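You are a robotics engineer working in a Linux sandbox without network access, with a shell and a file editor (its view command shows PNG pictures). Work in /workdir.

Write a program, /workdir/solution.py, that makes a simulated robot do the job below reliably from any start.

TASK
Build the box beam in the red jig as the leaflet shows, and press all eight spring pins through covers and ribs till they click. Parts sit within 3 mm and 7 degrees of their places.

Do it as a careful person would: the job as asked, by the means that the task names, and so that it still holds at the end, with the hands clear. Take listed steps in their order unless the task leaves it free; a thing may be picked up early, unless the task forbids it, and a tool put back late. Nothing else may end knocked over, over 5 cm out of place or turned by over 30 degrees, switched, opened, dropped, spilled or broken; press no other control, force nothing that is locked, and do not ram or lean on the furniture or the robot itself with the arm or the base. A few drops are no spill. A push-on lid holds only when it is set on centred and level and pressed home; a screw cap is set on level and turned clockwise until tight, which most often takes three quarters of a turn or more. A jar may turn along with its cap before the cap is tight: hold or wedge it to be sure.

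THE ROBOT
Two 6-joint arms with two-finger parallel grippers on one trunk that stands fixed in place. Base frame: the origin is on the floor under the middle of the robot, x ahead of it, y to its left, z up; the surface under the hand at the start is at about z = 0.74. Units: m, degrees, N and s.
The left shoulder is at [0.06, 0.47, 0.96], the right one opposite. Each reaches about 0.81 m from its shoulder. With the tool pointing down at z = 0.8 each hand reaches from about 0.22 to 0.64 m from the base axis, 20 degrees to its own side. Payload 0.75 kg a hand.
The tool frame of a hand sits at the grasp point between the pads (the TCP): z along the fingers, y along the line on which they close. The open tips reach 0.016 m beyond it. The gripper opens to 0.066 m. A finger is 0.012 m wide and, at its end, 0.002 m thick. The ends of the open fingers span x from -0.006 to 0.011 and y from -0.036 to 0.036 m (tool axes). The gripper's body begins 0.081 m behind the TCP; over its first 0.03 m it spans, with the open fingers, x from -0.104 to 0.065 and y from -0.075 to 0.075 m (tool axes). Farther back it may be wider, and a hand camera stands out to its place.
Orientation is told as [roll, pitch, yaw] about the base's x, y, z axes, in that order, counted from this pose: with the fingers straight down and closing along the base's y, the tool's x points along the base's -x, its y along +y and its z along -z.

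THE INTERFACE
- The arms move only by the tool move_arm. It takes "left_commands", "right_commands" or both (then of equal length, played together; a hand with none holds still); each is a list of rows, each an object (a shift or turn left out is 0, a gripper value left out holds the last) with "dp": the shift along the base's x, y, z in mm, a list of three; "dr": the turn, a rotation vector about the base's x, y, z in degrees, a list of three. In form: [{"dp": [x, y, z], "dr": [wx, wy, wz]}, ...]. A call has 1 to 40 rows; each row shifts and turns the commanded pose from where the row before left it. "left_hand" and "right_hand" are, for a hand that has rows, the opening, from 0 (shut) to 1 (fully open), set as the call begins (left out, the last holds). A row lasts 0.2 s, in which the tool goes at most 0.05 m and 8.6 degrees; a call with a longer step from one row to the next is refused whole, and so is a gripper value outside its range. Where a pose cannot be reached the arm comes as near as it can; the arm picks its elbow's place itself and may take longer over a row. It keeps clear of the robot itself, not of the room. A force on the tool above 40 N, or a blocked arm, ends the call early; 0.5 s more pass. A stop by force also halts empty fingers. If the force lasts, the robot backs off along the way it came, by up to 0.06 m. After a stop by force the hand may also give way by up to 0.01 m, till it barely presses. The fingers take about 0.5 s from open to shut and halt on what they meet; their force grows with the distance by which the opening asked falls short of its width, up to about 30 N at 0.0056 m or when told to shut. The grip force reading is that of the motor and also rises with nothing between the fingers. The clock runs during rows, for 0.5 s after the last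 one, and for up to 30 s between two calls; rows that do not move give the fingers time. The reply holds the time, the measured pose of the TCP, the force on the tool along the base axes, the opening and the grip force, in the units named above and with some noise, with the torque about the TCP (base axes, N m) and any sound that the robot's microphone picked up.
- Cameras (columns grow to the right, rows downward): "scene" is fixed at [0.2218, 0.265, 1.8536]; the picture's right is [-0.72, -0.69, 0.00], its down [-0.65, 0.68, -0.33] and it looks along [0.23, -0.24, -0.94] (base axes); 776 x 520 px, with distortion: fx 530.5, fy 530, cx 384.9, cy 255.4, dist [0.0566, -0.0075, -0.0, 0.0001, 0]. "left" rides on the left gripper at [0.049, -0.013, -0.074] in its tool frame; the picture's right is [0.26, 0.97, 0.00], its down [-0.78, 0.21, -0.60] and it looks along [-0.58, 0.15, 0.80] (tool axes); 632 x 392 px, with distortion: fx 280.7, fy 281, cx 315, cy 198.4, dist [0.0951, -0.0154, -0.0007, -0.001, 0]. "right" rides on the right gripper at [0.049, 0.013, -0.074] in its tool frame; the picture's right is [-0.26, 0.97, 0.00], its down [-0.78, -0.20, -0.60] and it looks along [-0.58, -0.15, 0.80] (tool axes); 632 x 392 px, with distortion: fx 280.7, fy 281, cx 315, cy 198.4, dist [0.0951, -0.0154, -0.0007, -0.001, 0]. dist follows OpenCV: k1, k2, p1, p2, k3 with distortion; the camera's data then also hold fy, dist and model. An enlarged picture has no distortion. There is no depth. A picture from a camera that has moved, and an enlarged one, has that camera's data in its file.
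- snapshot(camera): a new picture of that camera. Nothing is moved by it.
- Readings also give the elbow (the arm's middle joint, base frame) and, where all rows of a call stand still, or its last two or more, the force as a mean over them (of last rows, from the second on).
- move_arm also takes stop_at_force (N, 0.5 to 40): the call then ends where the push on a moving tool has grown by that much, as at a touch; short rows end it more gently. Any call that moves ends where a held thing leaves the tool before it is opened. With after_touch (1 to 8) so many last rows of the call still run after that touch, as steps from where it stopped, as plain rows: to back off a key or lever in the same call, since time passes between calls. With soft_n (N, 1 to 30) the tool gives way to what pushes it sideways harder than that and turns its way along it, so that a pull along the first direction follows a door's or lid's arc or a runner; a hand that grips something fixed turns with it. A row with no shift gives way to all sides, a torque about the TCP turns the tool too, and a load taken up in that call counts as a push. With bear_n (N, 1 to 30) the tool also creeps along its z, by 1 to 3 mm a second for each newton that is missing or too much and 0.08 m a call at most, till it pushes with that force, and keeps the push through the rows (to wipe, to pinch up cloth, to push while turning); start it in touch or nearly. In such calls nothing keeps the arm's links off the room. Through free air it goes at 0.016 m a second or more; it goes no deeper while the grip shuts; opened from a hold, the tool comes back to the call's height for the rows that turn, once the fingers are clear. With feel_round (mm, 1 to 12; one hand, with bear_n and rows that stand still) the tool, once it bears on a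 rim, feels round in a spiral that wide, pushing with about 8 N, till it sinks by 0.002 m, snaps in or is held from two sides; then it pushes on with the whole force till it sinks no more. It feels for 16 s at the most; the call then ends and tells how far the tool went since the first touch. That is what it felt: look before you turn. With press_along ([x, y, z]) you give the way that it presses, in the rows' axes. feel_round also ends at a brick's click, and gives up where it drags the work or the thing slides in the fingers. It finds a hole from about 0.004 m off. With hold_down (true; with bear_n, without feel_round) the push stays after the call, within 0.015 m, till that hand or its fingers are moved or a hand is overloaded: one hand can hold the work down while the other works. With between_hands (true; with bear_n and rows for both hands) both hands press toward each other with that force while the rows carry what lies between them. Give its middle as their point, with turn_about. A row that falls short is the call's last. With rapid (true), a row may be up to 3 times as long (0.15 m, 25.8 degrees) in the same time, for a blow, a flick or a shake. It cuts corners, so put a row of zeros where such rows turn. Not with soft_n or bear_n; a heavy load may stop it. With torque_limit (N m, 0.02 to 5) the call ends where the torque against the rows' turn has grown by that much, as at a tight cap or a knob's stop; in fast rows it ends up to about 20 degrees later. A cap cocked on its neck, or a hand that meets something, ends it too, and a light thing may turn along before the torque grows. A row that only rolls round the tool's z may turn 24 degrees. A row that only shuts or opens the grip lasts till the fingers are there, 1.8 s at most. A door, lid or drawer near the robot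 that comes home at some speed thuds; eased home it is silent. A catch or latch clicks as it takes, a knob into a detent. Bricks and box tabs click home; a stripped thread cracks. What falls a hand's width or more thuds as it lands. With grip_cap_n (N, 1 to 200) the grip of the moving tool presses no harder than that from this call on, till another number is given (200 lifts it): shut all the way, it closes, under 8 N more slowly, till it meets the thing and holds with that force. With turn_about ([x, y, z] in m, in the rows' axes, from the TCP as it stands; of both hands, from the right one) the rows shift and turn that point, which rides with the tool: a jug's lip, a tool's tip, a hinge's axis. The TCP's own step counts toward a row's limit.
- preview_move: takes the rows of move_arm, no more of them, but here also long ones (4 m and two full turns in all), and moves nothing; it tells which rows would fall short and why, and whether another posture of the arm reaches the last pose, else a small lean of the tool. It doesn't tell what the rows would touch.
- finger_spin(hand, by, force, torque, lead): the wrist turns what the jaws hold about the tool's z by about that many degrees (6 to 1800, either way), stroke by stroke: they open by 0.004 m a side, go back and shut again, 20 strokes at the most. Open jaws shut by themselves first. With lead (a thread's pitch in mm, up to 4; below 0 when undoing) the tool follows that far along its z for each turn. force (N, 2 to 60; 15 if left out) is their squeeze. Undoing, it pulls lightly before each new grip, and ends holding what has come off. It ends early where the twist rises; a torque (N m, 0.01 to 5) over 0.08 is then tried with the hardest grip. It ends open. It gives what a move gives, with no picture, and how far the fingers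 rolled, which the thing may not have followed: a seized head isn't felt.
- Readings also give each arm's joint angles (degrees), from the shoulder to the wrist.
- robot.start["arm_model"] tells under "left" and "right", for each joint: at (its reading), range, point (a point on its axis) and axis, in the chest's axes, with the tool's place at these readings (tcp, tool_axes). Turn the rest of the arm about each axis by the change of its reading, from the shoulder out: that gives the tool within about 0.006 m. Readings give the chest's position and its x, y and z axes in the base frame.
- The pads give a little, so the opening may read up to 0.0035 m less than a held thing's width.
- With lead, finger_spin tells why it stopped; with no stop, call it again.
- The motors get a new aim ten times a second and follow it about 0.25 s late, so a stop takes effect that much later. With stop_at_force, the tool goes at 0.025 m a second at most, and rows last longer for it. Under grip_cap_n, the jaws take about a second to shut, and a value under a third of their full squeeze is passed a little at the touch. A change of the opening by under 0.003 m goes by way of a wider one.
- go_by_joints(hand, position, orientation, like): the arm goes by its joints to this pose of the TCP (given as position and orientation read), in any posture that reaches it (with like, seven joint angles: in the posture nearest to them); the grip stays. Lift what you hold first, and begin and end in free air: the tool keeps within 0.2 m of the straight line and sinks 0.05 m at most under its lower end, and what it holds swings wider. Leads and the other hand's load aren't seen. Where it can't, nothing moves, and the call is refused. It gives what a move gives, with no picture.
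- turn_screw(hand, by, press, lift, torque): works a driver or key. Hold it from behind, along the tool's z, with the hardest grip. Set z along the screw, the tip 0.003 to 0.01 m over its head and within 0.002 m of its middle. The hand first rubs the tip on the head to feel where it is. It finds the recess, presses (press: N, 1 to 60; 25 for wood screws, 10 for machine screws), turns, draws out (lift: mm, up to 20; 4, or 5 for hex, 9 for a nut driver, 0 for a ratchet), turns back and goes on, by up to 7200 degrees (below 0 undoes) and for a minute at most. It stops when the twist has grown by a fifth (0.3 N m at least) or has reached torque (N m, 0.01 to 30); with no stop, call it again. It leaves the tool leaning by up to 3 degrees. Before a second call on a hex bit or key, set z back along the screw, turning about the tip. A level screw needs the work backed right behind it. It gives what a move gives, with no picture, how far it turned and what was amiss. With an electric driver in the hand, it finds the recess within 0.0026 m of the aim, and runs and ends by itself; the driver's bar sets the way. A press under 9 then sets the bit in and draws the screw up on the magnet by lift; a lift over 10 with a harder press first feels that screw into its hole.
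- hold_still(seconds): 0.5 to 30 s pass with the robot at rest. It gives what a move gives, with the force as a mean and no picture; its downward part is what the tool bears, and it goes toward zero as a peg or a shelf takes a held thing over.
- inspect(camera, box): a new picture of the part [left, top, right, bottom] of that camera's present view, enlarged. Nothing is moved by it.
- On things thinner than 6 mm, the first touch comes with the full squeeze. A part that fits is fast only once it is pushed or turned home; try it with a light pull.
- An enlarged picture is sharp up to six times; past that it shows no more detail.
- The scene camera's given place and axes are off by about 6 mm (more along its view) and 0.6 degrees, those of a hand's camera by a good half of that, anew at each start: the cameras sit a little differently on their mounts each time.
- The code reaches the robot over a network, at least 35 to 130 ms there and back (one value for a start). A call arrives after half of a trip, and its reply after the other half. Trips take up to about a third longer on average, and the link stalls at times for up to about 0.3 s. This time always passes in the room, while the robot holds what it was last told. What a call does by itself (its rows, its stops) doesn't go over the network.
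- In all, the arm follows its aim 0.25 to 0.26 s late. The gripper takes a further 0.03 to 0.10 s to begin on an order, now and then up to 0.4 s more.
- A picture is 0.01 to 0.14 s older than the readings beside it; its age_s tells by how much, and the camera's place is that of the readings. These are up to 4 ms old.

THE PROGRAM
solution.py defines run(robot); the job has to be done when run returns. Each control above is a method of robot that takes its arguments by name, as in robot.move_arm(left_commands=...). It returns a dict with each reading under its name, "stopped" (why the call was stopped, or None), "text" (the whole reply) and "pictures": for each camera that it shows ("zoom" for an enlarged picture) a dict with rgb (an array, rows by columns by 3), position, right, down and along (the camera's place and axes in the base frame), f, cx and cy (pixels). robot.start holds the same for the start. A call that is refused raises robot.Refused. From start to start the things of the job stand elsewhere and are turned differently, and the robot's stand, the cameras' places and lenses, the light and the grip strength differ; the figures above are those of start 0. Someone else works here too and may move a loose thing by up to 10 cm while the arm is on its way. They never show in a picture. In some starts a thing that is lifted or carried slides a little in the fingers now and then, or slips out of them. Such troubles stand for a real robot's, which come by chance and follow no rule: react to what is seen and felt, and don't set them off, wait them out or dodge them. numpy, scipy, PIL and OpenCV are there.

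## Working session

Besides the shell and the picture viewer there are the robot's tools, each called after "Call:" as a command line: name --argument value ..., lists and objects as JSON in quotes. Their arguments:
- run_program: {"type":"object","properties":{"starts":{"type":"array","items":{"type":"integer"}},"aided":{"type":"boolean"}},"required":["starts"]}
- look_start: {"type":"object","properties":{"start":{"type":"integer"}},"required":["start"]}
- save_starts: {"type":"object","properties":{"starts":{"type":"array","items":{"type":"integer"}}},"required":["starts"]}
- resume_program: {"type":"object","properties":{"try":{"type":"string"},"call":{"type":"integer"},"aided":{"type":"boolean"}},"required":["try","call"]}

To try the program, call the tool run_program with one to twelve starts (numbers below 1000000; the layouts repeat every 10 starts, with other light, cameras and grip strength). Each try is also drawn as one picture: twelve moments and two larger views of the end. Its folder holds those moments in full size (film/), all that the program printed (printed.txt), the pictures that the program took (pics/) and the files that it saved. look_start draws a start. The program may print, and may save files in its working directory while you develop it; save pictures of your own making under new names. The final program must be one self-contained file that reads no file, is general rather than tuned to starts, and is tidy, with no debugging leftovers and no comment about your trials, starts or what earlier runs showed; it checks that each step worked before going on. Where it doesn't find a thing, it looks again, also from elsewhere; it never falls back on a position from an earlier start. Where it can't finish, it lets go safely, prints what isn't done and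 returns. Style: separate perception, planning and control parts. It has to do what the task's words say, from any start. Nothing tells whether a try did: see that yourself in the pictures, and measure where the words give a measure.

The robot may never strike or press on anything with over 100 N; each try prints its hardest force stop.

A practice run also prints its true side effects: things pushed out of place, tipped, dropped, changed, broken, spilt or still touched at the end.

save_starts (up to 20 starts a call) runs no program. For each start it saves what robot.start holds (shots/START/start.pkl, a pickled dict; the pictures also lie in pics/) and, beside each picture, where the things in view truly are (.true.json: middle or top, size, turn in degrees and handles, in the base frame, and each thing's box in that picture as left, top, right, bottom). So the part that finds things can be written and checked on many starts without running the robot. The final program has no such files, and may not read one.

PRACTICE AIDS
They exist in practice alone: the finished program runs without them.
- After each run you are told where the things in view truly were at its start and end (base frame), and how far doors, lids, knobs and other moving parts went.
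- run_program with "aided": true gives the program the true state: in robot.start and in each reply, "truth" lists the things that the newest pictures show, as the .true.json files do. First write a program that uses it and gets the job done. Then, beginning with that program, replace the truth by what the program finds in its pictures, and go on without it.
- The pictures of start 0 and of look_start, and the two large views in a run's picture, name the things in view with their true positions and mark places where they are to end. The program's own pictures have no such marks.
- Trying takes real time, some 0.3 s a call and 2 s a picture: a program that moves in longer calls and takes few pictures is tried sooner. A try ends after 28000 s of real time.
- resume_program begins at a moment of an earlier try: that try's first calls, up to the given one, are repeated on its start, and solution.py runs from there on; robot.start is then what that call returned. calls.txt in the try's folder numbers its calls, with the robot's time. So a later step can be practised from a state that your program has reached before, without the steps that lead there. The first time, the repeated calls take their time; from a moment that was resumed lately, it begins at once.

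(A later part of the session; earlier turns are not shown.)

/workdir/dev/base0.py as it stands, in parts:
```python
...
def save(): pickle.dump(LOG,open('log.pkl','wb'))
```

Call:
run_program --starts '[500,501,502,503,504,505,506,507,508,509]'

```text
start 500: the program ran to its end; ended at 1855 s after 859 calls; force stops 0; side effects: none; picture: runs/063_start500/film.png
truly, at the start (base frame, m): notched channel middle [0.418, 0.064, 0.763], turned -90.0 degrees; flanged rib middle [0.489, 0.151, 0.759], turned -4.0 degrees; flanged rib middle [0.442, 0.263, 0.759], turned -121.0 degrees; flanged rib middle [0.501, 0.557, 0.759], turned -164.0 degrees; flanged rib middle [0.336, 0.299, 0.759], turned 74.0 degrees; baffle plate middle [0.595, 0.43, 0.779], turned -90.0 degrees; baffle plate middle [0.595, 0.39, 0.779], turned -90.0 degrees; baffle plate middle [0.595, 0.35, 0.779], turned -90.0 degrees; hat cover middle [0.352, -0.183, 0.748], turned -13.0 degrees; hat cover middle [0.468, -0.162, 0.748], turned -97.0 degrees; spring pin middle [0.413, -0.269, 0.746], turned -16.0 degrees; spring pin middle [0.327, 0.208, 0.746], turned 57.0 degrees; spring pin middle [0.601, -0.31, 0.746], turned 121.0 degrees; spring pin middle [0.369, -0.1, 0.746], turned -81.0 degrees; spring pin middle [0.478, -0.28, 0.746], turned -67.0 degrees; spring pin middle [0.474, 0.043, 0.746], turned 170.0 degrees
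truly, at the end (base frame, m): notched channel middle [0.555, 0.11, 0.773], turned -90.0 degrees; flanged rib middle [0.555, 0.077, 0.771], turned -90.0 degrees; flanged rib middle [0.556, 0.142, 0.771], turned 90.0 degrees; flanged rib middle [0.555, 0.204, 0.771], turned -90.0 degrees; baffle plate middle [0.556, -0.018, 0.785], turned 90.0 degrees; baffle plate middle [0.556, 0.11, 0.785], turned -90.0 degrees; baffle plate middle [0.556, 0.238, 0.785], turned -90.0 degrees; hat cover middle [0.556, 0.173, 0.798], turned 90.0 degrees; hat cover middle [0.555, 0.046, 0.798], turned 90.0 degrees; spring pin middle [0.539, 0.203, 0.803], turned 136.0 degrees; spring pin middle [0.572, 0.203, 0.803], turned 98.0 degrees; spring pin middle [0.539, 0.016, 0.803], turned 57.0 degrees; spring pin middle [0.572, 0.076, 0.803], turned 71.0 degrees; spring pin middle [0.539, 0.143, 0.802], turned 87.0 degrees; spring pin middle [0.572, 0.015, 0.803], turned -44.0 degrees; spring pin middle [0.539, 0.076, 0.803], turned 87.0 degrees
the rib is held up, 43 mm short
the cover has slid in the fingers
The beam is built and all eight pins are home.

start 501: the program ran to its end; ended at 1709 s after 768 calls; force stops 0; side effects: none; picture: runs/063_start501/film.png
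truly, at the start (base frame, m): notched channel middle [0.409, 0.086, 0.763], turned 93.0 degrees; flanged rib middle [0.609, 0.102, 0.759], turned -9.0 degrees; flanged rib middle [0.663, 0.263, 0.759], turned -86.0 degrees; flanged rib middle [0.638, 0.185, 0.759], turned -18.0 degrees; flanged rib middle [0.389, 0.315, 0.759], turned -66.0 degrees; baffle plate middle [0.545, 0.33, 0.779], turned -90.0 degrees; baffle plate middle [0.545, 0.29, 0.779], turned -90.0 degrees; baffle plate middle [0.545, 0.25, 0.779], turned -90.0 degrees; hat cover middle [0.674, -0.314, 0.748], turned 42.0 degrees; hat cover middle [0.626, -0.079, 0.748], turned 102.0 degrees; spring pin middle [0.398, -0.255, 0.746], turned -31.0 degrees; spring pin middle [0.325, -0.301, 0.746], turned 120.0 degrees; spring pin middle [0.523, -0.183, 0.746], turned -101.0 degrees; spring pin middle [0.277, -0.172, 0.746], turned 118.0 degrees; spring pin middle [0.321, -0.018, 0.746], turned 91.0 degrees; spring pin middle [0.436, -0.108, 0.746], turned 10.0 degrees
truly, at the end (base frame, m): notched channel middle [0.505, 0.01, 0.773], turned 90.0 degrees; flanged rib middle [0.505, -0.085, 0.771], turned 90.0 degrees; flanged rib middle [0.505, 0.105, 0.771], turned -90.0 degrees; baffle plate middle [0.506, -0.118, 0.785], turned 90.0 degrees; baffle plate middle [0.505, 0.01, 0.785], turned -90.0 degrees; baffle plate middle [0.506, 0.138, 0.785], turned -90.0 degrees; hat cover middle [0.505, 0.074, 0.798], turned 90.0 degrees; hat cover middle [0.505, -0.055, 0.798], turned 90.0 degrees; spring pin middle [0.521, -0.084, 0.803], turned 24.0 degrees; spring pin middle [0.489, 0.104, 0.803], turned 83.0 degrees; spring pin middle [0.488, -0.025, 0.803], turned 107.0 degrees; spring pin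 middle [0.522, 0.044, 0.803], turned 97.0 degrees; spring pin middle [0.521, -0.025, 0.803], turned 86.0 degrees; spring pin middle [0.489, -0.085, 0.803], turned 147.0 degrees; spring pin middle [0.522, 0.104, 0.803], turned 97.0 degrees; spring pin middle [0.489, 0.044, 0.803], turned 94.0 degrees
the fingers shut to 55 mm on the rib
The beam is built and all eight pins are home.

start 502: the program ran to its end; ended at 1520 s after 721 calls; force stops 0; side effects: none; picture: runs/063_start502/film.png
truly, at the start (base frame, m): notched channel middle [0.361, 0.056, 0.763], turned -92.0 degrees; flanged rib middle [0.353, 0.348, 0.759], turned 74.0 degrees; flanged rib middle [0.272, 0.064, 0.759], turned -168.0 degrees; flanged rib middle [0.282, 0.24, 0.759], turned -38.0 degrees; flanged rib middle [0.409, 0.283, 0.759], turned 154.0 degrees; baffle plate middle [0.545, 0.28, 0.779], turned -90.0 degrees; baffle plate middle [0.545, 0.24, 0.779], turned -90.0 degrees; baffle plate middle [0.545, 0.2, 0.779], turned -90.0 degrees; hat cover middle [0.331, -0.393, 0.748], turned 42.0 degrees; hat cover middle [0.443, -0.352, 0.748], turned -96.0 degrees; spring pin middle [0.581, -0.224, 0.746], turned -110.0 degrees; spring pin middle [0.688, -0.272, 0.746], turned -158.0 degrees; spring pin middle [0.583, -0.359, 0.746], turned 164.0 degrees; spring pin middle [0.39, -0.145, 0.746], turned -93.0 degrees; spring pin middle [0.603, -0.076, 0.746], turned -159.0 degrees; spring pin middle [0.354, -0.239, 0.746], turned -173.0 degrees
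truly, at the end (base frame, m): notched channel middle [0.505, -0.04, 0.773], turned -90.0 degrees; flanged rib middle [0.505, -0.007, 0.771], turned 90.0 degrees; baffle plate middle [0.505, -0.168, 0.785], turned 90.0 degrees; baffle plate middle [0.506, -0.04, 0.785], turned -90.0 degrees; baffle plate middle [0.505, 0.088, 0.785], turned -90.0 degrees; hat cover middle [0.505, -0.103, 0.798], turned -90.0 degrees; hat cover middle [0.505, 0.025, 0.798], turned 90.0 degrees; spring pin middle [0.489, -0.073, 0.803], turned 128.0 degrees; spring pin middle [0.488, -0.134, 0.803], turned 76.0 degrees; spring pin middle [0.522, -0.073, 0.803], turned 111.0 degrees; spring pin middle [0.521, -0.134, 0.803], turned 110.0 degrees; spring pin middle [0.488, 0.054, 0.803], turned 96.0 degrees; spring pin middle [0.521, -0.006, 0.803], turned 95.0 degrees; spring pin middle [0.521, 0.055, 0.803], turned 97.0 degrees; spring pin middle [0.488, -0.006, 0.803], turned 97.0 degrees; spacer sleeve middle [0.382, 0.809, 0.769], turned -90.0 degrees
the pin isn't home
The beam is built and all eight pins are home.

start 503: the program ran to its end; ended at 1766 s after 799 calls; force stops 0; side effects: none; picture: runs/063_start503/film.png
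truly, at the start (base frame, m): notched channel middle [0.371, 0.101, 0.763], turned -85.0 degrees; flanged rib middle [0.397, 0.305, 0.759], turned 89.0 degrees; flanged rib middle [0.673, 0.198, 0.759], turned 102.0 degrees; flanged rib middle [0.646, 0.109, 0.759], turned -174.0 degrees; flanged rib middle [0.646, 0.323, 0.759], turned 137.0 degrees; baffle plate middle [0.545, 0.33, 0.779], turned -90.0 degrees; baffle plate middle [0.545, 0.29, 0.779], turned -90.0 degrees; baffle plate middle [0.545, 0.25, 0.779], turned -90.0 degrees; hat cover middle [0.272, -0.063, 0.748], turned 104.0 degrees; hat cover middle [0.42, -0.283, 0.748], turned -84.0 degrees; spring pin middle [0.749, -0.328, 0.746], turned 135.0 degrees; spring pin middle [0.292, -0.328, 0.746], turned -161.0 degrees; spring pin middle [0.325, -0.166, 0.746], turned 103.0 degrees; spring pin middle [0.332, -0.26, 0.746], turned -110.0 degrees; spring pin middle [0.41, -0.165, 0.746], turned -19.0 degrees; spring pin middle [0.626, -0.193, 0.746], turned -118.0 degrees
truly, at the end (base frame, m): notched channel middle [0.505, 0.01, 0.773], turned 90.0 degrees; flanged rib middle [0.505, 0.105, 0.771], turned -90.0 degrees; flanged rib middle [0.505, -0.085, 0.771], turned 90.0 degrees; baffle plate middle [0.506, -0.119, 0.785], turned 90.0 degrees; baffle plate middle [0.506, 0.01, 0.785], turned -90.0 degrees; baffle plate middle [0.506, 0.138, 0.785], turned -90.0 degrees; hat cover middle [0.506, -0.054, 0.798], turned 90.0 degrees; hat cover middle [0.506, 0.074, 0.798], turned 90.0 degrees; spring pin middle [0.489, -0.024, 0.803], turned 93.0 degrees; spring pin middle [0.489, 0.044, 0.803], turned 92.0 degrees; spring pin middle [0.522, 0.104, 0.803], turned 139.0 degrees; spring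 pin middle [0.522, 0.044, 0.803], turned 110.0 degrees; spring pin middle [0.488, 0.104, 0.803], turned 99.0 degrees; spring pin middle [0.489, -0.084, 0.803], turned 93.0 degrees; spring pin middle [0.522, -0.084, 0.803], turned 147.0 degrees; spring pin middle [0.522, -0.024, 0.803], turned 64.0 degrees
The beam is built and all eight pins are home.

start 504: the program ran to its end; ended at 1853 s after 816 calls; force stops 0; side effects: none; picture: runs/063_start504/film.png
truly, at the start (base frame, m): notched channel middle [0.363, -0.03, 0.763], turned -90.0 degrees; flanged rib middle [0.487, 0.373, 0.759], turned -161.0 degrees; flanged rib middle [0.58, 0.161, 0.759], turned -80.0 degrees; flanged rib middle [0.346, 0.185, 0.759], turned -153.0 degrees; flanged rib middle [0.415, 0.194, 0.759], turned -79.0 degrees; baffle plate middle [0.545, 0.28, 0.779], turned -90.0 degrees; baffle plate middle [0.545, 0.24, 0.779], turned -90.0 degrees; baffle plate middle [0.545, 0.2, 0.779], turned -90.0 degrees; hat cover middle [0.283, -0.149, 0.748], turned 80.0 degrees; hat cover middle [0.426, -0.259, 0.748], turned 163.0 degrees; spring pin middle [0.661, -0.401, 0.746], turned -98.0 degrees; spring pin middle [0.423, -0.065, 0.746], turned 170.0 degrees; spring pin middle [0.507, -0.406, 0.746], turned -90.0 degrees; spring pin middle [0.274, -0.403, 0.746], turned -152.0 degrees; spring pin middle [0.438, -0.118, 0.75], turned -63.0 degrees; spring pin middle [0.435, -0.177, 0.746], turned -3.0 degrees
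truly, at the end (base frame, m): notched channel middle [0.505, -0.04, 0.773], turned -90.0 degrees; flanged rib middle [0.505, 0.055, 0.771], turned -90.0 degrees; flanged rib middle [0.505, -0.135, 0.771], turned 90.0 degrees; baffle plate middle [0.505, -0.168, 0.785], turned 90.0 degrees; baffle plate middle [0.506, -0.04, 0.785], turned 89.0 degrees; baffle plate middle [0.505, 0.088, 0.785], turned -90.0 degrees; hat cover middle [0.505, 0.024, 0.798], turned 90.0 degrees; hat cover middle [0.505, -0.104, 0.798], turned 90.0 degrees; spring pin middle [0.522, -0.006, 0.802], turned 102.0 degrees; spring pin middle [0.489, 0.054, 0.803], turned 72.0 degrees; spring pin middle [0.488, -0.074, 0.803], turned 75.0 degrees; spring pin middle [0.489, -0.006, 0.803], turned 123.0 degrees; spring pin middle [0.522, -0.134, 0.803], turned 96.0 degrees; spring pin middle [0.488, -0.134, 0.803], turned 153.0 degrees; spring pin middle [0.522, 0.054, 0.802], turned 86.0 degrees; spring pin middle [0.522, -0.074, 0.803], turned 112.0 degrees
The beam is built and all eight pins are home.

start 505: the program ran to its end; ended at 1753 s after 851 calls; force stops 0; side effects: none; picture: runs/063_start505/film.png
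truly, at the start (base frame, m): notched channel middle [0.378, -0.001, 0.763], turned 94.0 degrees; flanged rib middle [0.364, 0.207, 0.759], turned -17.0 degrees; flanged rib middle [0.375, 0.382, 0.759], turned 89.0 degrees; flanged rib middle [0.458, 0.429, 0.759], turned -146.0 degrees; flanged rib middle [0.666, 0.227, 0.759], turned -126.0 degrees; baffle plate middle [0.545, 0.38, 0.779], turned -90.0 degrees; baffle plate middle [0.545, 0.34, 0.779], turned -90.0 degrees; baffle plate middle [0.545, 0.3, 0.779], turned -90.0 degrees; hat cover middle [0.36, -0.292, 0.748], turned 118.0 degrees; hat cover middle [0.493, -0.366, 0.748], turned -8.0 degrees; spring pin middle [0.627, -0.06, 0.746], turned -172.0 degrees; spring pin middle [0.625, 0.085, 0.746], turned -41.0 degrees; spring pin middle [0.27, 0.052, 0.746], turned 42.0 degrees; spring pin middle [0.407, -0.194, 0.746], turned 87.0 degrees; spring pin middle [0.673, -0.129, 0.746], turned 168.0 degrees; spring pin middle [0.442, -0.119, 0.746], turned -159.0 degrees
truly, at the end (base frame, m): notched channel middle [0.505, 0.06, 0.773], turned 90.0 degrees; flanged rib middle [0.505, 0.093, 0.771], turned 90.0 degrees; flanged rib middle [0.505, 0.027, 0.771], turned -90.0 degrees; baffle plate middle [0.505, -0.067, 0.785], turned 90.0 degrees; baffle plate middle [0.505, 0.061, 0.785], turned -90.0 degrees; baffle plate middle [0.505, 0.189, 0.785], turned 90.0 degrees; hat cover middle [0.505, 0.125, 0.798], turned -90.0 degrees; hat cover middle [0.505, -0.004, 0.798], turned -90.0 degrees; spring pin middle [0.521, 0.154, 0.803], turned 123.0 degrees; spring pin middle [0.521, 0.094, 0.803], turned 102.0 degrees; spring pin middle [0.488, 0.094, 0.803], turned 100.0 degrees; spring pin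 middle [0.521, -0.034, 0.803], turned 96.0 degrees; spring pin middle [0.488, 0.155, 0.803], turned 134.0 degrees; spring pin middle [0.489, 0.026, 0.803], turned 110.0 degrees; spring pin middle [0.522, 0.026, 0.803], turned 95.0 degrees; spring pin middle [0.488, -0.034, 0.803], turned 92.0 degrees
the rib is held up, 13 mm short
the rib is held up, 14 mm short
the baffle is held up, 15 mm short
the cover is not seen in the fingers
the right arm's move ended early: stopped in row 1 (right hand): the held thing left the tool; the commanded pose is now the measured one
The beam is built and all eight pins are home.

start 506: the program ran to its end; ended at 1991 s after 934 calls; force stops 0; side effects: none; picture: runs/063_start506/film.png
truly, at the start (base frame, m): notched channel middle [0.421, 0.097, 0.763], turned -91.0 degrees; flanged rib middle [0.328, 0.014, 0.759], turned -114.0 degrees; flanged rib middle [0.715, 0.336, 0.759], turned 87.0 degrees; flanged rib middle [0.454, 0.294, 0.759], turned 56.0 degrees; flanged rib middle [0.35, 0.309, 0.759], turned -123.0 degrees; baffle plate middle [0.595, 0.43, 0.779], turned -90.0 degrees; baffle plate middle [0.595, 0.39, 0.779], turned -90.0 degrees; baffle plate middle [0.595, 0.35, 0.779], turned -90.0 degrees; hat cover middle [0.362, -0.21, 0.748], turned 16.0 degrees; hat cover middle [0.484, -0.269, 0.748], turned -75.0 degrees; spring pin middle [0.628, 0.052, 0.746], turned 158.0 degrees; spring pin middle [0.685, -0.289, 0.746], turned 38.0 degrees; spring pin middle [0.291, -0.113, 0.746], turned -73.0 degrees; spring pin middle [0.461, -0.149, 0.746], turned 20.0 degrees; spring pin middle [0.49, 0.089, 0.746], turned -167.0 degrees; spring pin middle [0.493, -0.092, 0.746],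 turned 72.0 degrees
truly, at the end (base frame, m): notched channel middle [0.555, 0.11, 0.773], turned -90.0 degrees; flanged rib middle [0.555, 0.077, 0.771], turned -90.0 degrees; flanged rib middle [0.555, 0.205, 0.771], turned -91.0 degrees; flanged rib middle [0.555, 0.143, 0.771], turned 90.0 degrees; baffle plate middle [0.555, -0.018, 0.785], turned 90.0 degrees; baffle plate middle [0.555, 0.11, 0.785], turned -90.0 degrees; baffle plate middle [0.556, 0.238, 0.785], turned -90.0 degrees; hat cover middle [0.555, 0.046, 0.798], turned -90.0 degrees; hat cover middle [0.555, 0.174, 0.798], turned 90.0 degrees; spring pin middle [0.571, 0.204, 0.803], turned -100.0 degrees; spring pin middle [0.538, 0.017, 0.803], turned 75.0 degrees; spring pin middle [0.538, 0.144, 0.803], turned 105.0 degrees; spring pin middle [0.571, 0.144, 0.803], turned 105.0 degrees; spring pin middle [0.538, 0.076, 0.803], turned 69.0 degrees; spring pin middle [0.572, 0.076, 0.803], turned 74.0 degrees; spring pin middle [0.538, 0.204, 0.803], turned 119.0 degrees
the left arm's move ended early: stopped in row 7 (left hand): the held thing left the tool; the commanded pose is now the measured one
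the fingers don't get down beside the pin, 5 mm short
the fingers don't get down beside the pin, 4 mm short
the fingers don't get down beside the pin, 9 mm short
The beam is built and all eight pins are home.

start 507: the program ran to its end; ended at 2222 s after 1133 calls; force stops 0; side effects: none; picture: runs/063_start507/film.png
truly, at the start (base frame, m): notched channel middle [0.375, -0.029, 0.763], turned -98.0 degrees; flanged rib middle [0.527, 0.137, 0.759], turned 7.0 degrees; flanged rib middle [0.565, 0.305, 0.759], turned -76.0 degrees; flanged rib middle [0.511, 0.253, 0.759], turned -78.0 degrees; flanged rib middle [0.431, 0.302, 0.759], turned -103.0 degrees; baffle plate middle [0.595, 0.23, 0.779], turned -90.0 degrees; baffle plate middle [0.595, 0.19, 0.779], turned -90.0 degrees; baffle plate middle [0.595, 0.15, 0.779], turned -90.0 degrees; hat cover middle [0.382, -0.383, 0.748], turned -84.0 degrees; hat cover middle [0.457, -0.34, 0.748], turned -86.0 degrees; spring pin middle [0.366, -0.258, 0.746], turned 22.0 degrees; spring pin middle [0.479, -0.065, 0.749], turned -92.0 degrees; spring pin middle [0.319, -0.203, 0.746], turned 7.0 degrees; spring pin middle [0.529, -0.278, 0.746], turned -114.0 degrees; spring pin middle [0.627, -0.214, 0.748], turned -85.0 degrees; spring pin middle [0.78, -0.43, 0.746], turned 29.0 degrees
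truly, at the end (base frame, m): notched channel middle [0.555, -0.09, 0.773], turned -90.0 degrees; flanged rib middle [0.555, 0.005, 0.771], turned -90.0 degrees; baffle plate middle [0.555, -0.218, 0.785], turned 90.0 degrees; baffle plate middle [0.555, -0.09, 0.785], turned 90.0 degrees; baffle plate middle [0.555, 0.038, 0.785], turned -90.0 degrees; hat cover middle [0.556, -0.153, 0.798], turned -90.0 degrees; hat cover middle [0.556, -0.025, 0.798], turned 90.0 degrees; spring pin middle [0.572, 0.004, 0.803], turned 102.0 degrees; spring pin middle [0.572, -0.055, 0.803], turned 79.0 degrees; spring pin middle [0.539, 0.004, 0.803], turned 87.0 degrees; spring pin middle [0.572, -0.183, 0.803], turned -68.0 degrees; spring pin middle [0.539, -0.183, 0.803], turned 78.0 degrees; spring pin middle [0.539, -0.124, 0.803], turned 57.0 degrees; spring pin middle [0.538, -0.055, 0.803], turned 90.0 degrees; spring pin middle [0.572, -0.124, 0.802], turned 94.0 degrees; spacer sleeve middle [0.432, 0.759, 0.769], turned -90.0 degrees
the right arm's move ended early: stopped in row 11 (right hand): the held thing left the tool; the commanded pose is now the measured one
the fingers shut to 16 mm on the pin
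The beam is built and all eight pins are home.

start 508: the program ran to its end; ended at 1935 s after 835 calls; force stops 0; side effects: none; picture: runs/063_start508/film.png
truly, at the start (base frame, m): notched channel middle [0.386, 0.0, 0.763], turned -112.0 degrees; flanged rib middle [0.437, 0.316, 0.759], turned 82.0 degrees; flanged rib middle [0.655, 0.202, 0.759], turned -165.0 degrees; flanged rib middle [0.595, 0.433, 0.759], turned -33.0 degrees; flanged rib middle [0.424, 0.249, 0.759], turned 12.0 degrees; baffle plate middle [0.595, 0.33, 0.779], turned -90.0 degrees; baffle plate middle [0.595, 0.29, 0.779], turned -90.0 degrees; baffle plate middle [0.595, 0.25, 0.779], turned -90.0 degrees; hat cover middle [0.34, -0.399, 0.748], turned -93.0 degrees; hat cover middle [0.443, -0.237, 0.748], turned 2.0 degrees; spring pin middle [0.642, -0.052, 0.746], turned -118.0 degrees; spring pin middle [0.516, -0.159, 0.755], turned -3.0 degrees; spring pin middle [0.656, -0.125, 0.746], turned 134.0 degrees; spring pin middle [0.334, -0.28, 0.746], turned -144.0 degrees; spring pin middle [0.496, 0.074, 0.755], turned -82.0 degrees; spring pin middle [0.593, -0.422, 0.746], turned 92.0 degrees
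truly, at the end (base frame, m): notched channel middle [0.555, 0.01, 0.773], turned -90.0 degrees; flanged rib middle [0.555, -0.023, 0.771], turned -90.0 degrees; flanged rib middle [0.555, -0.085, 0.771], turned 90.0 degrees; baffle plate middle [0.555, -0.118, 0.785], turned 90.0 degrees; baffle plate middle [0.555, 0.01, 0.785], turned -90.0 degrees; baffle plate middle [0.555, 0.138, 0.785], turned -90.0 degrees; hat cover middle [0.555, -0.054, 0.798], turned 90.0 degrees; hat cover middle [0.555, 0.074, 0.798], turned -90.0 degrees; spring pin middle [0.571, 0.104, 0.803], turned 87.0 degrees; spring pin middle [0.538, -0.084, 0.803], turned 110.0 degrees; spring pin middle [0.571, -0.084, 0.803], turned 56.0 degrees; spring pin middle [0.571, 0.044, 0.803], turned 118.0 degrees; spring pin middle [0.538, 0.104, 0.803], turned 122.0 degrees; spring pin middle [0.572, -0.024, 0.803], turned 86.0 degrees; spring pin middle [0.538, 0.044, 0.803], turned 98.0 degrees; spring pin middle [0.539, -0.024, 0.803], turned 85.0 degrees
the pin is not seen between the open fingers
the channel is not where it was
the cover is not seen in the fingers
the left arm's move ended early: stopped in row 1 (left hand): the held thing left the tool; the commanded pose is now the measured one
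the fingers shut to 15 mm on the pin
The beam is built and all eight pins are home.

start 509: the program ran to its end; ended at 1815 s after 809 calls; force stops 0; side effects: none; picture: runs/063_start509/film.png
truly, at the start (base frame, m): notched channel middle [0.43, 0.003, 0.763], turned -91.0 degrees; flanged rib middle [0.335, 0.25, 0.759], turned 172.0 degrees; flanged rib middle [0.551, 0.401, 0.759], turned 100.0 degrees; flanged rib middle [0.708, 0.134, 0.759], turned -164.0 degrees; flanged rib middle [0.438, 0.419, 0.759], turned 165.0 degrees; baffle plate middle [0.595, 0.33, 0.779], turned -90.0 degrees; baffle plate middle [0.595, 0.29, 0.779], turned -90.0 degrees; baffle plate middle [0.595, 0.25, 0.779], turned -90.0 degrees; hat cover middle [0.328, -0.219, 0.748], turned -91.0 degrees; hat cover middle [0.438, -0.237, 0.748], turned 113.0 degrees; spring pin middle [0.65, -0.228, 0.746], turned 49.0 degrees; spring pin middle [0.679, -0.443, 0.746], turned -152.0 degrees; spring pin middle [0.356, -0.377, 0.746], turned -179.0 degrees; spring pin middle [0.648, -0.061, 0.746], turned 153.0 degrees; spring pin middle [0.432, -0.395, 0.746], turned -77.0 degrees; spring pin middle [0.346, 0.046, 0.746], turned -84.0 degrees
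truly, at the end (base frame, m): notched channel middle [0.555, 0.01, 0.773], turned -90.0 degrees; flanged rib middle [0.555, -0.084, 0.771], turned 90.0 degrees; flanged rib middle [0.556, -0.022, 0.771], turned -90.0 degrees; baffle plate middle [0.555, -0.118, 0.785], turned 90.0 degrees; baffle plate middle [0.556, 0.011, 0.785], turned -90.0 degrees; baffle plate middle [0.555, 0.139, 0.785], turned -90.0 degrees; hat cover middle [0.556, 0.075, 0.798], turned -90.0 degrees; hat cover middle [0.555, -0.053, 0.798], turned -90.0 degrees; spring pin middle [0.539, -0.083, 0.802], turned 119.0 degrees; spring pin middle [0.539, 0.044, 0.802], turned 119.0 degrees; spring pin middle [0.539, 0.104, 0.803], turned 118.0 degrees; spring pin middle [0.572, 0.104, 0.803], turned 123.0 degrees; spring pin middle [0.572, -0.083, 0.803], turned 39.0 degrees; spring pin middle [0.572, 0.045, 0.803], turned 77.0 degrees; spring pin middle [0.572, -0.024, 0.804], turned 18.0 degrees; spring pin middle [0.539, -0.023, 0.803], turned 51.0 degrees
the left arm's move ended early: stopped in row 11 (left hand): the held thing left the tool; the commanded pose is now the measured one
the pin is not where it was
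The beam is built and all eight pins are home.
```

```bash
cd /workdir; cmp solution.py runs/063_start500/solution.py && echo "solution.py is the file that ran"; grep -nE "open\(|pickle|truth|import " solution.py | head -20; ls runs/063_start500/film; python3 - <<'E'
from PIL import Image
for k in (500,506):
    print(Image.open(f'/workdir/runs/063_start{k}/film.png').size)
E
```

```text
solution.py is the file that ran
6:import contextlib
7:import functools
8:import itertools
9:import re
11:import cv2
12:import numpy as np
13:from scipy.spatial import ConvexHull
14:from scipy.spatial.transform import Rotation
00_0s.png
01_58s.png
02_108s.png
03_185s.png
04_279s.png
05_410s.png
06_657s.png
07_910s.png
08_1196s.png
09_1406s.png
10_1654s.png
11_1855s.png
(1280, 1000)
(1280, 1000)
```

View /workdir/runs/063_start500/film.png

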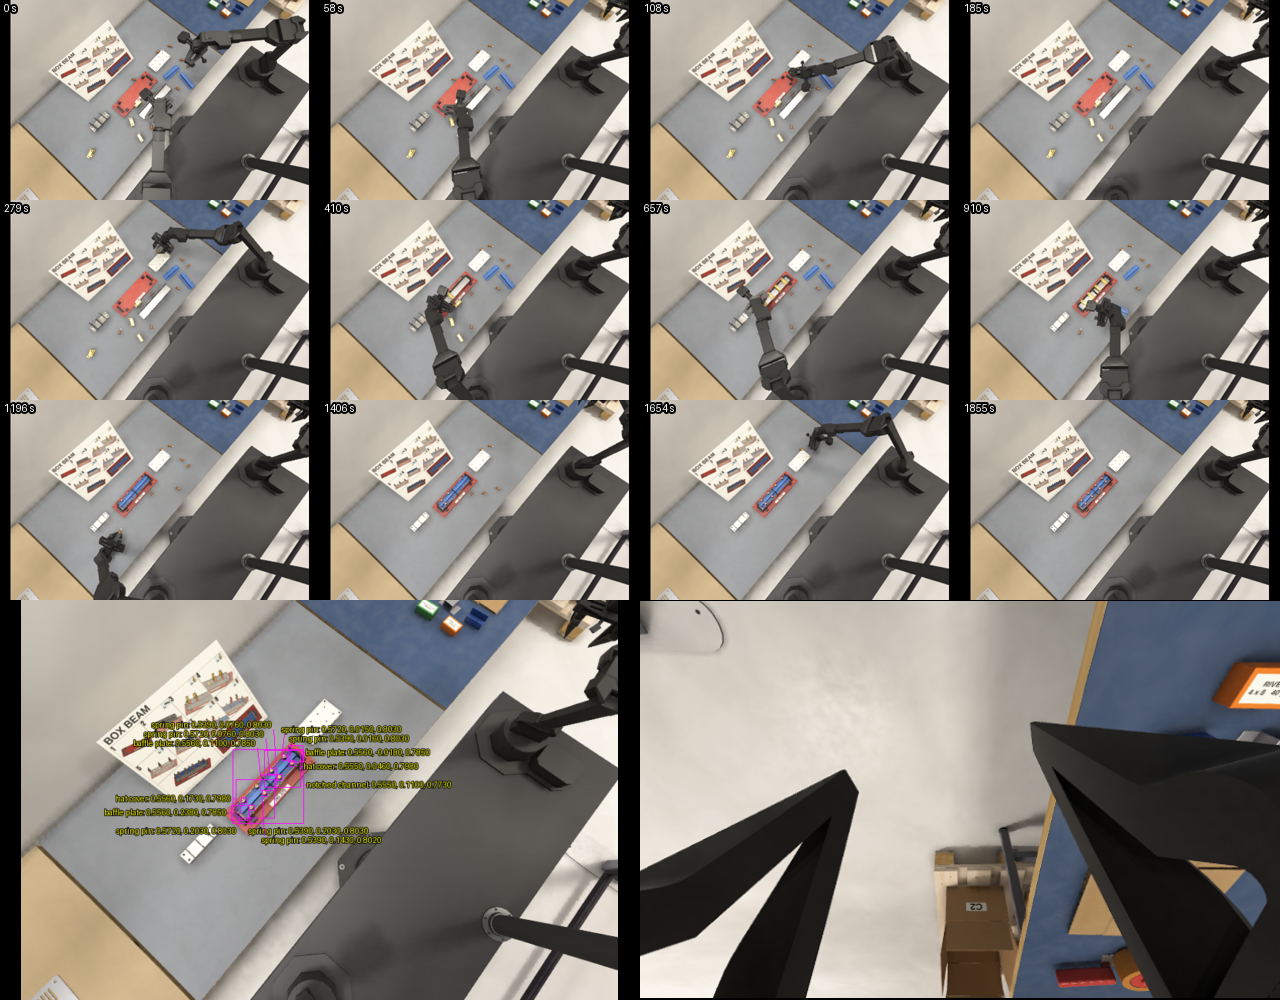

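View /workdir/runs/063_start506/film.png

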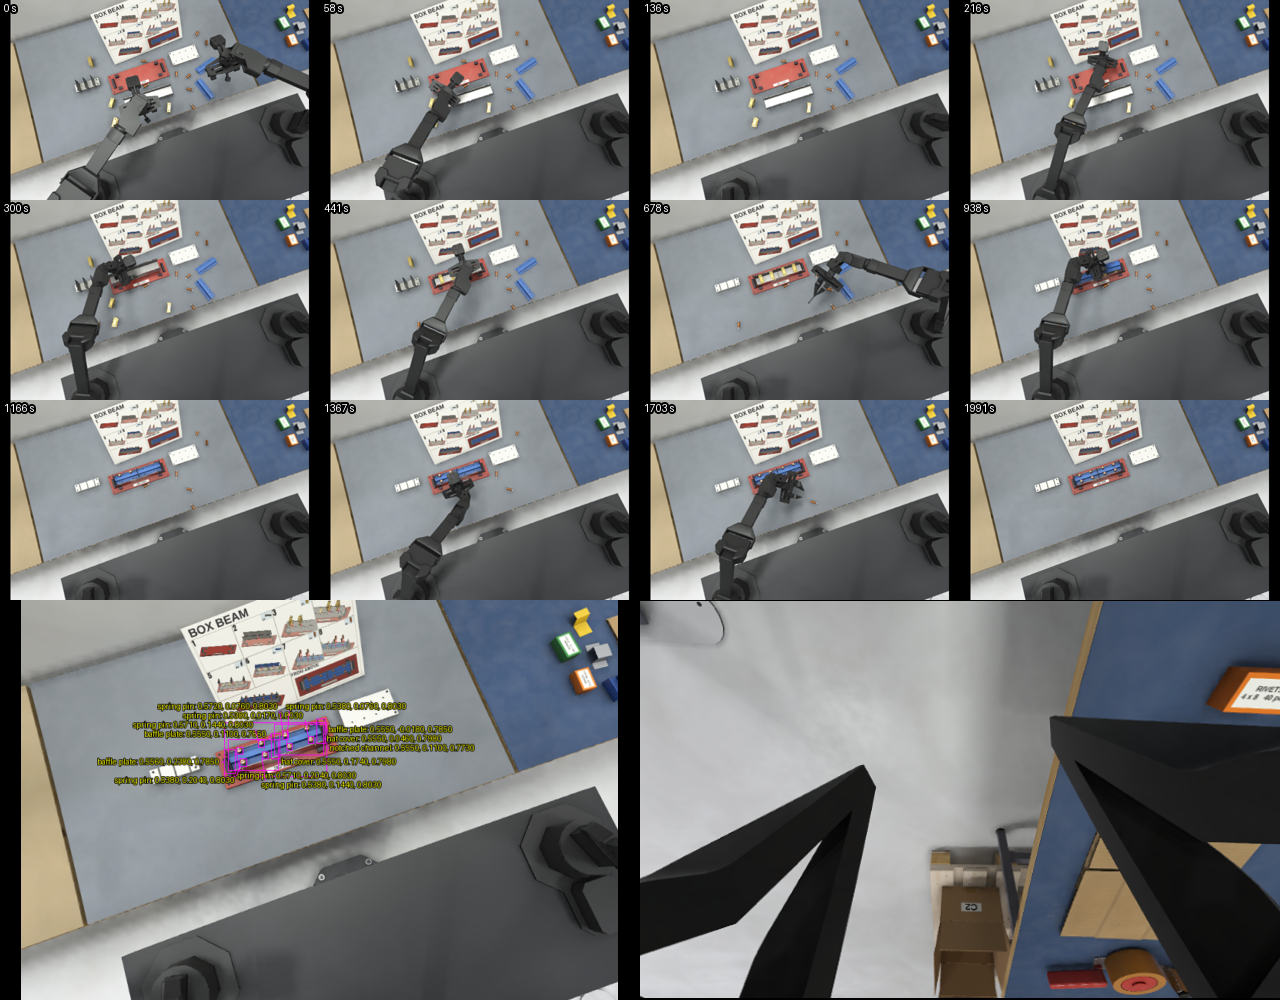

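```bash
cd /workdir; python3 - <<'E'
import glob,os
from PIL import Image,ImageDraw
o=Image.new('RGB',(632*3,392*2))
for r,(k,c) in enumerate(((500,(0.41,0.465)),(506,(0.425,0.365)))):
    fs=sorted((f for f in glob.glob(f'runs/063_start{k}/pics/*.png') if 'zoom' not in f and 'scene' not in f),key=lambda f:int(os.path.basename(f).split('_')[0]))
    for i,f in enumerate(fs[-2:]):
        im=Image.open(f).convert('RGB').resize((632,392)); ImageDraw.Draw(im).text((4,4),f'{k} '+os.path.basename(f),fill=(255,255,0)); o.paste(im,(632*i,392*r))
    e=Image.open(sorted(glob.glob(f'runs/063_start{k}/film/*.png'))[-1]).convert('RGB'); w,h=e.size; x,y=c[0]*w,c[1]*h
    o.paste(e.crop((int(x-w*.14),int(y-w*.087),int(x+w*.14),int(y+w*.087))).resize((632,392),Image.LANCZOS),(1264,392*r))
o.save('/tmp/end_check.png')
E
for k in 500 501 502 503 504 505 506 507 508 509; do echo $k $(grep -c "left the tool" runs/063_start$k/printed.txt) $(grep -c "has slid" runs/063_start$k/printed.txt); done
```

```text
500 0 1
501 0 0
502 0 0
503 0 0
504 0 0
505 1 0
506 1 0
507 1 0
508 1 0
509 1 0
```

View /tmp/end_check.png

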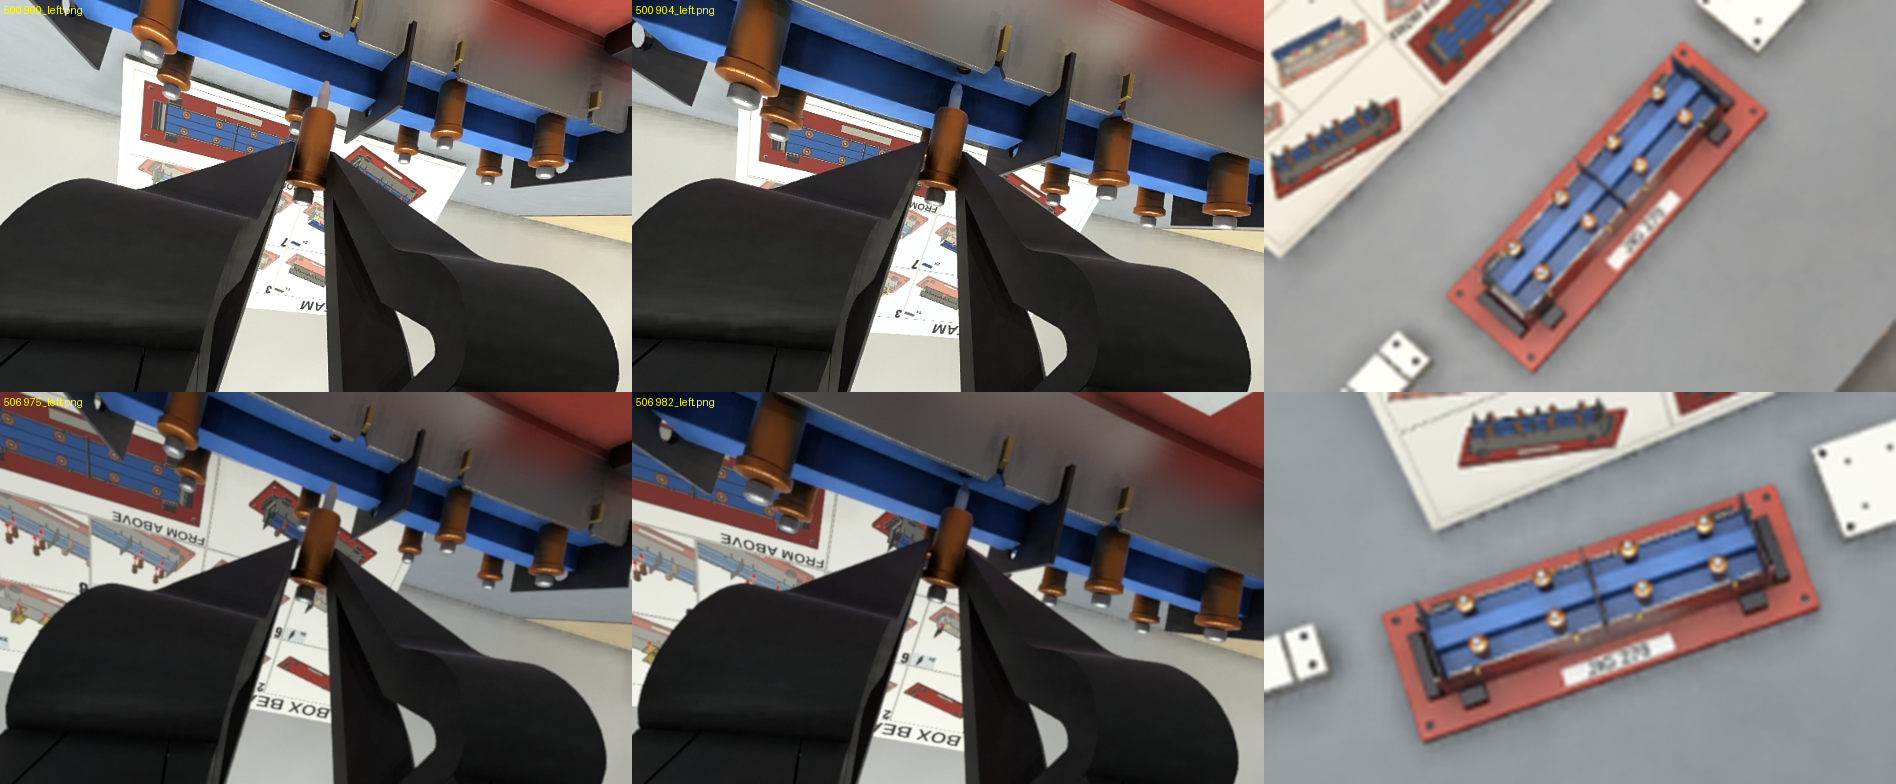

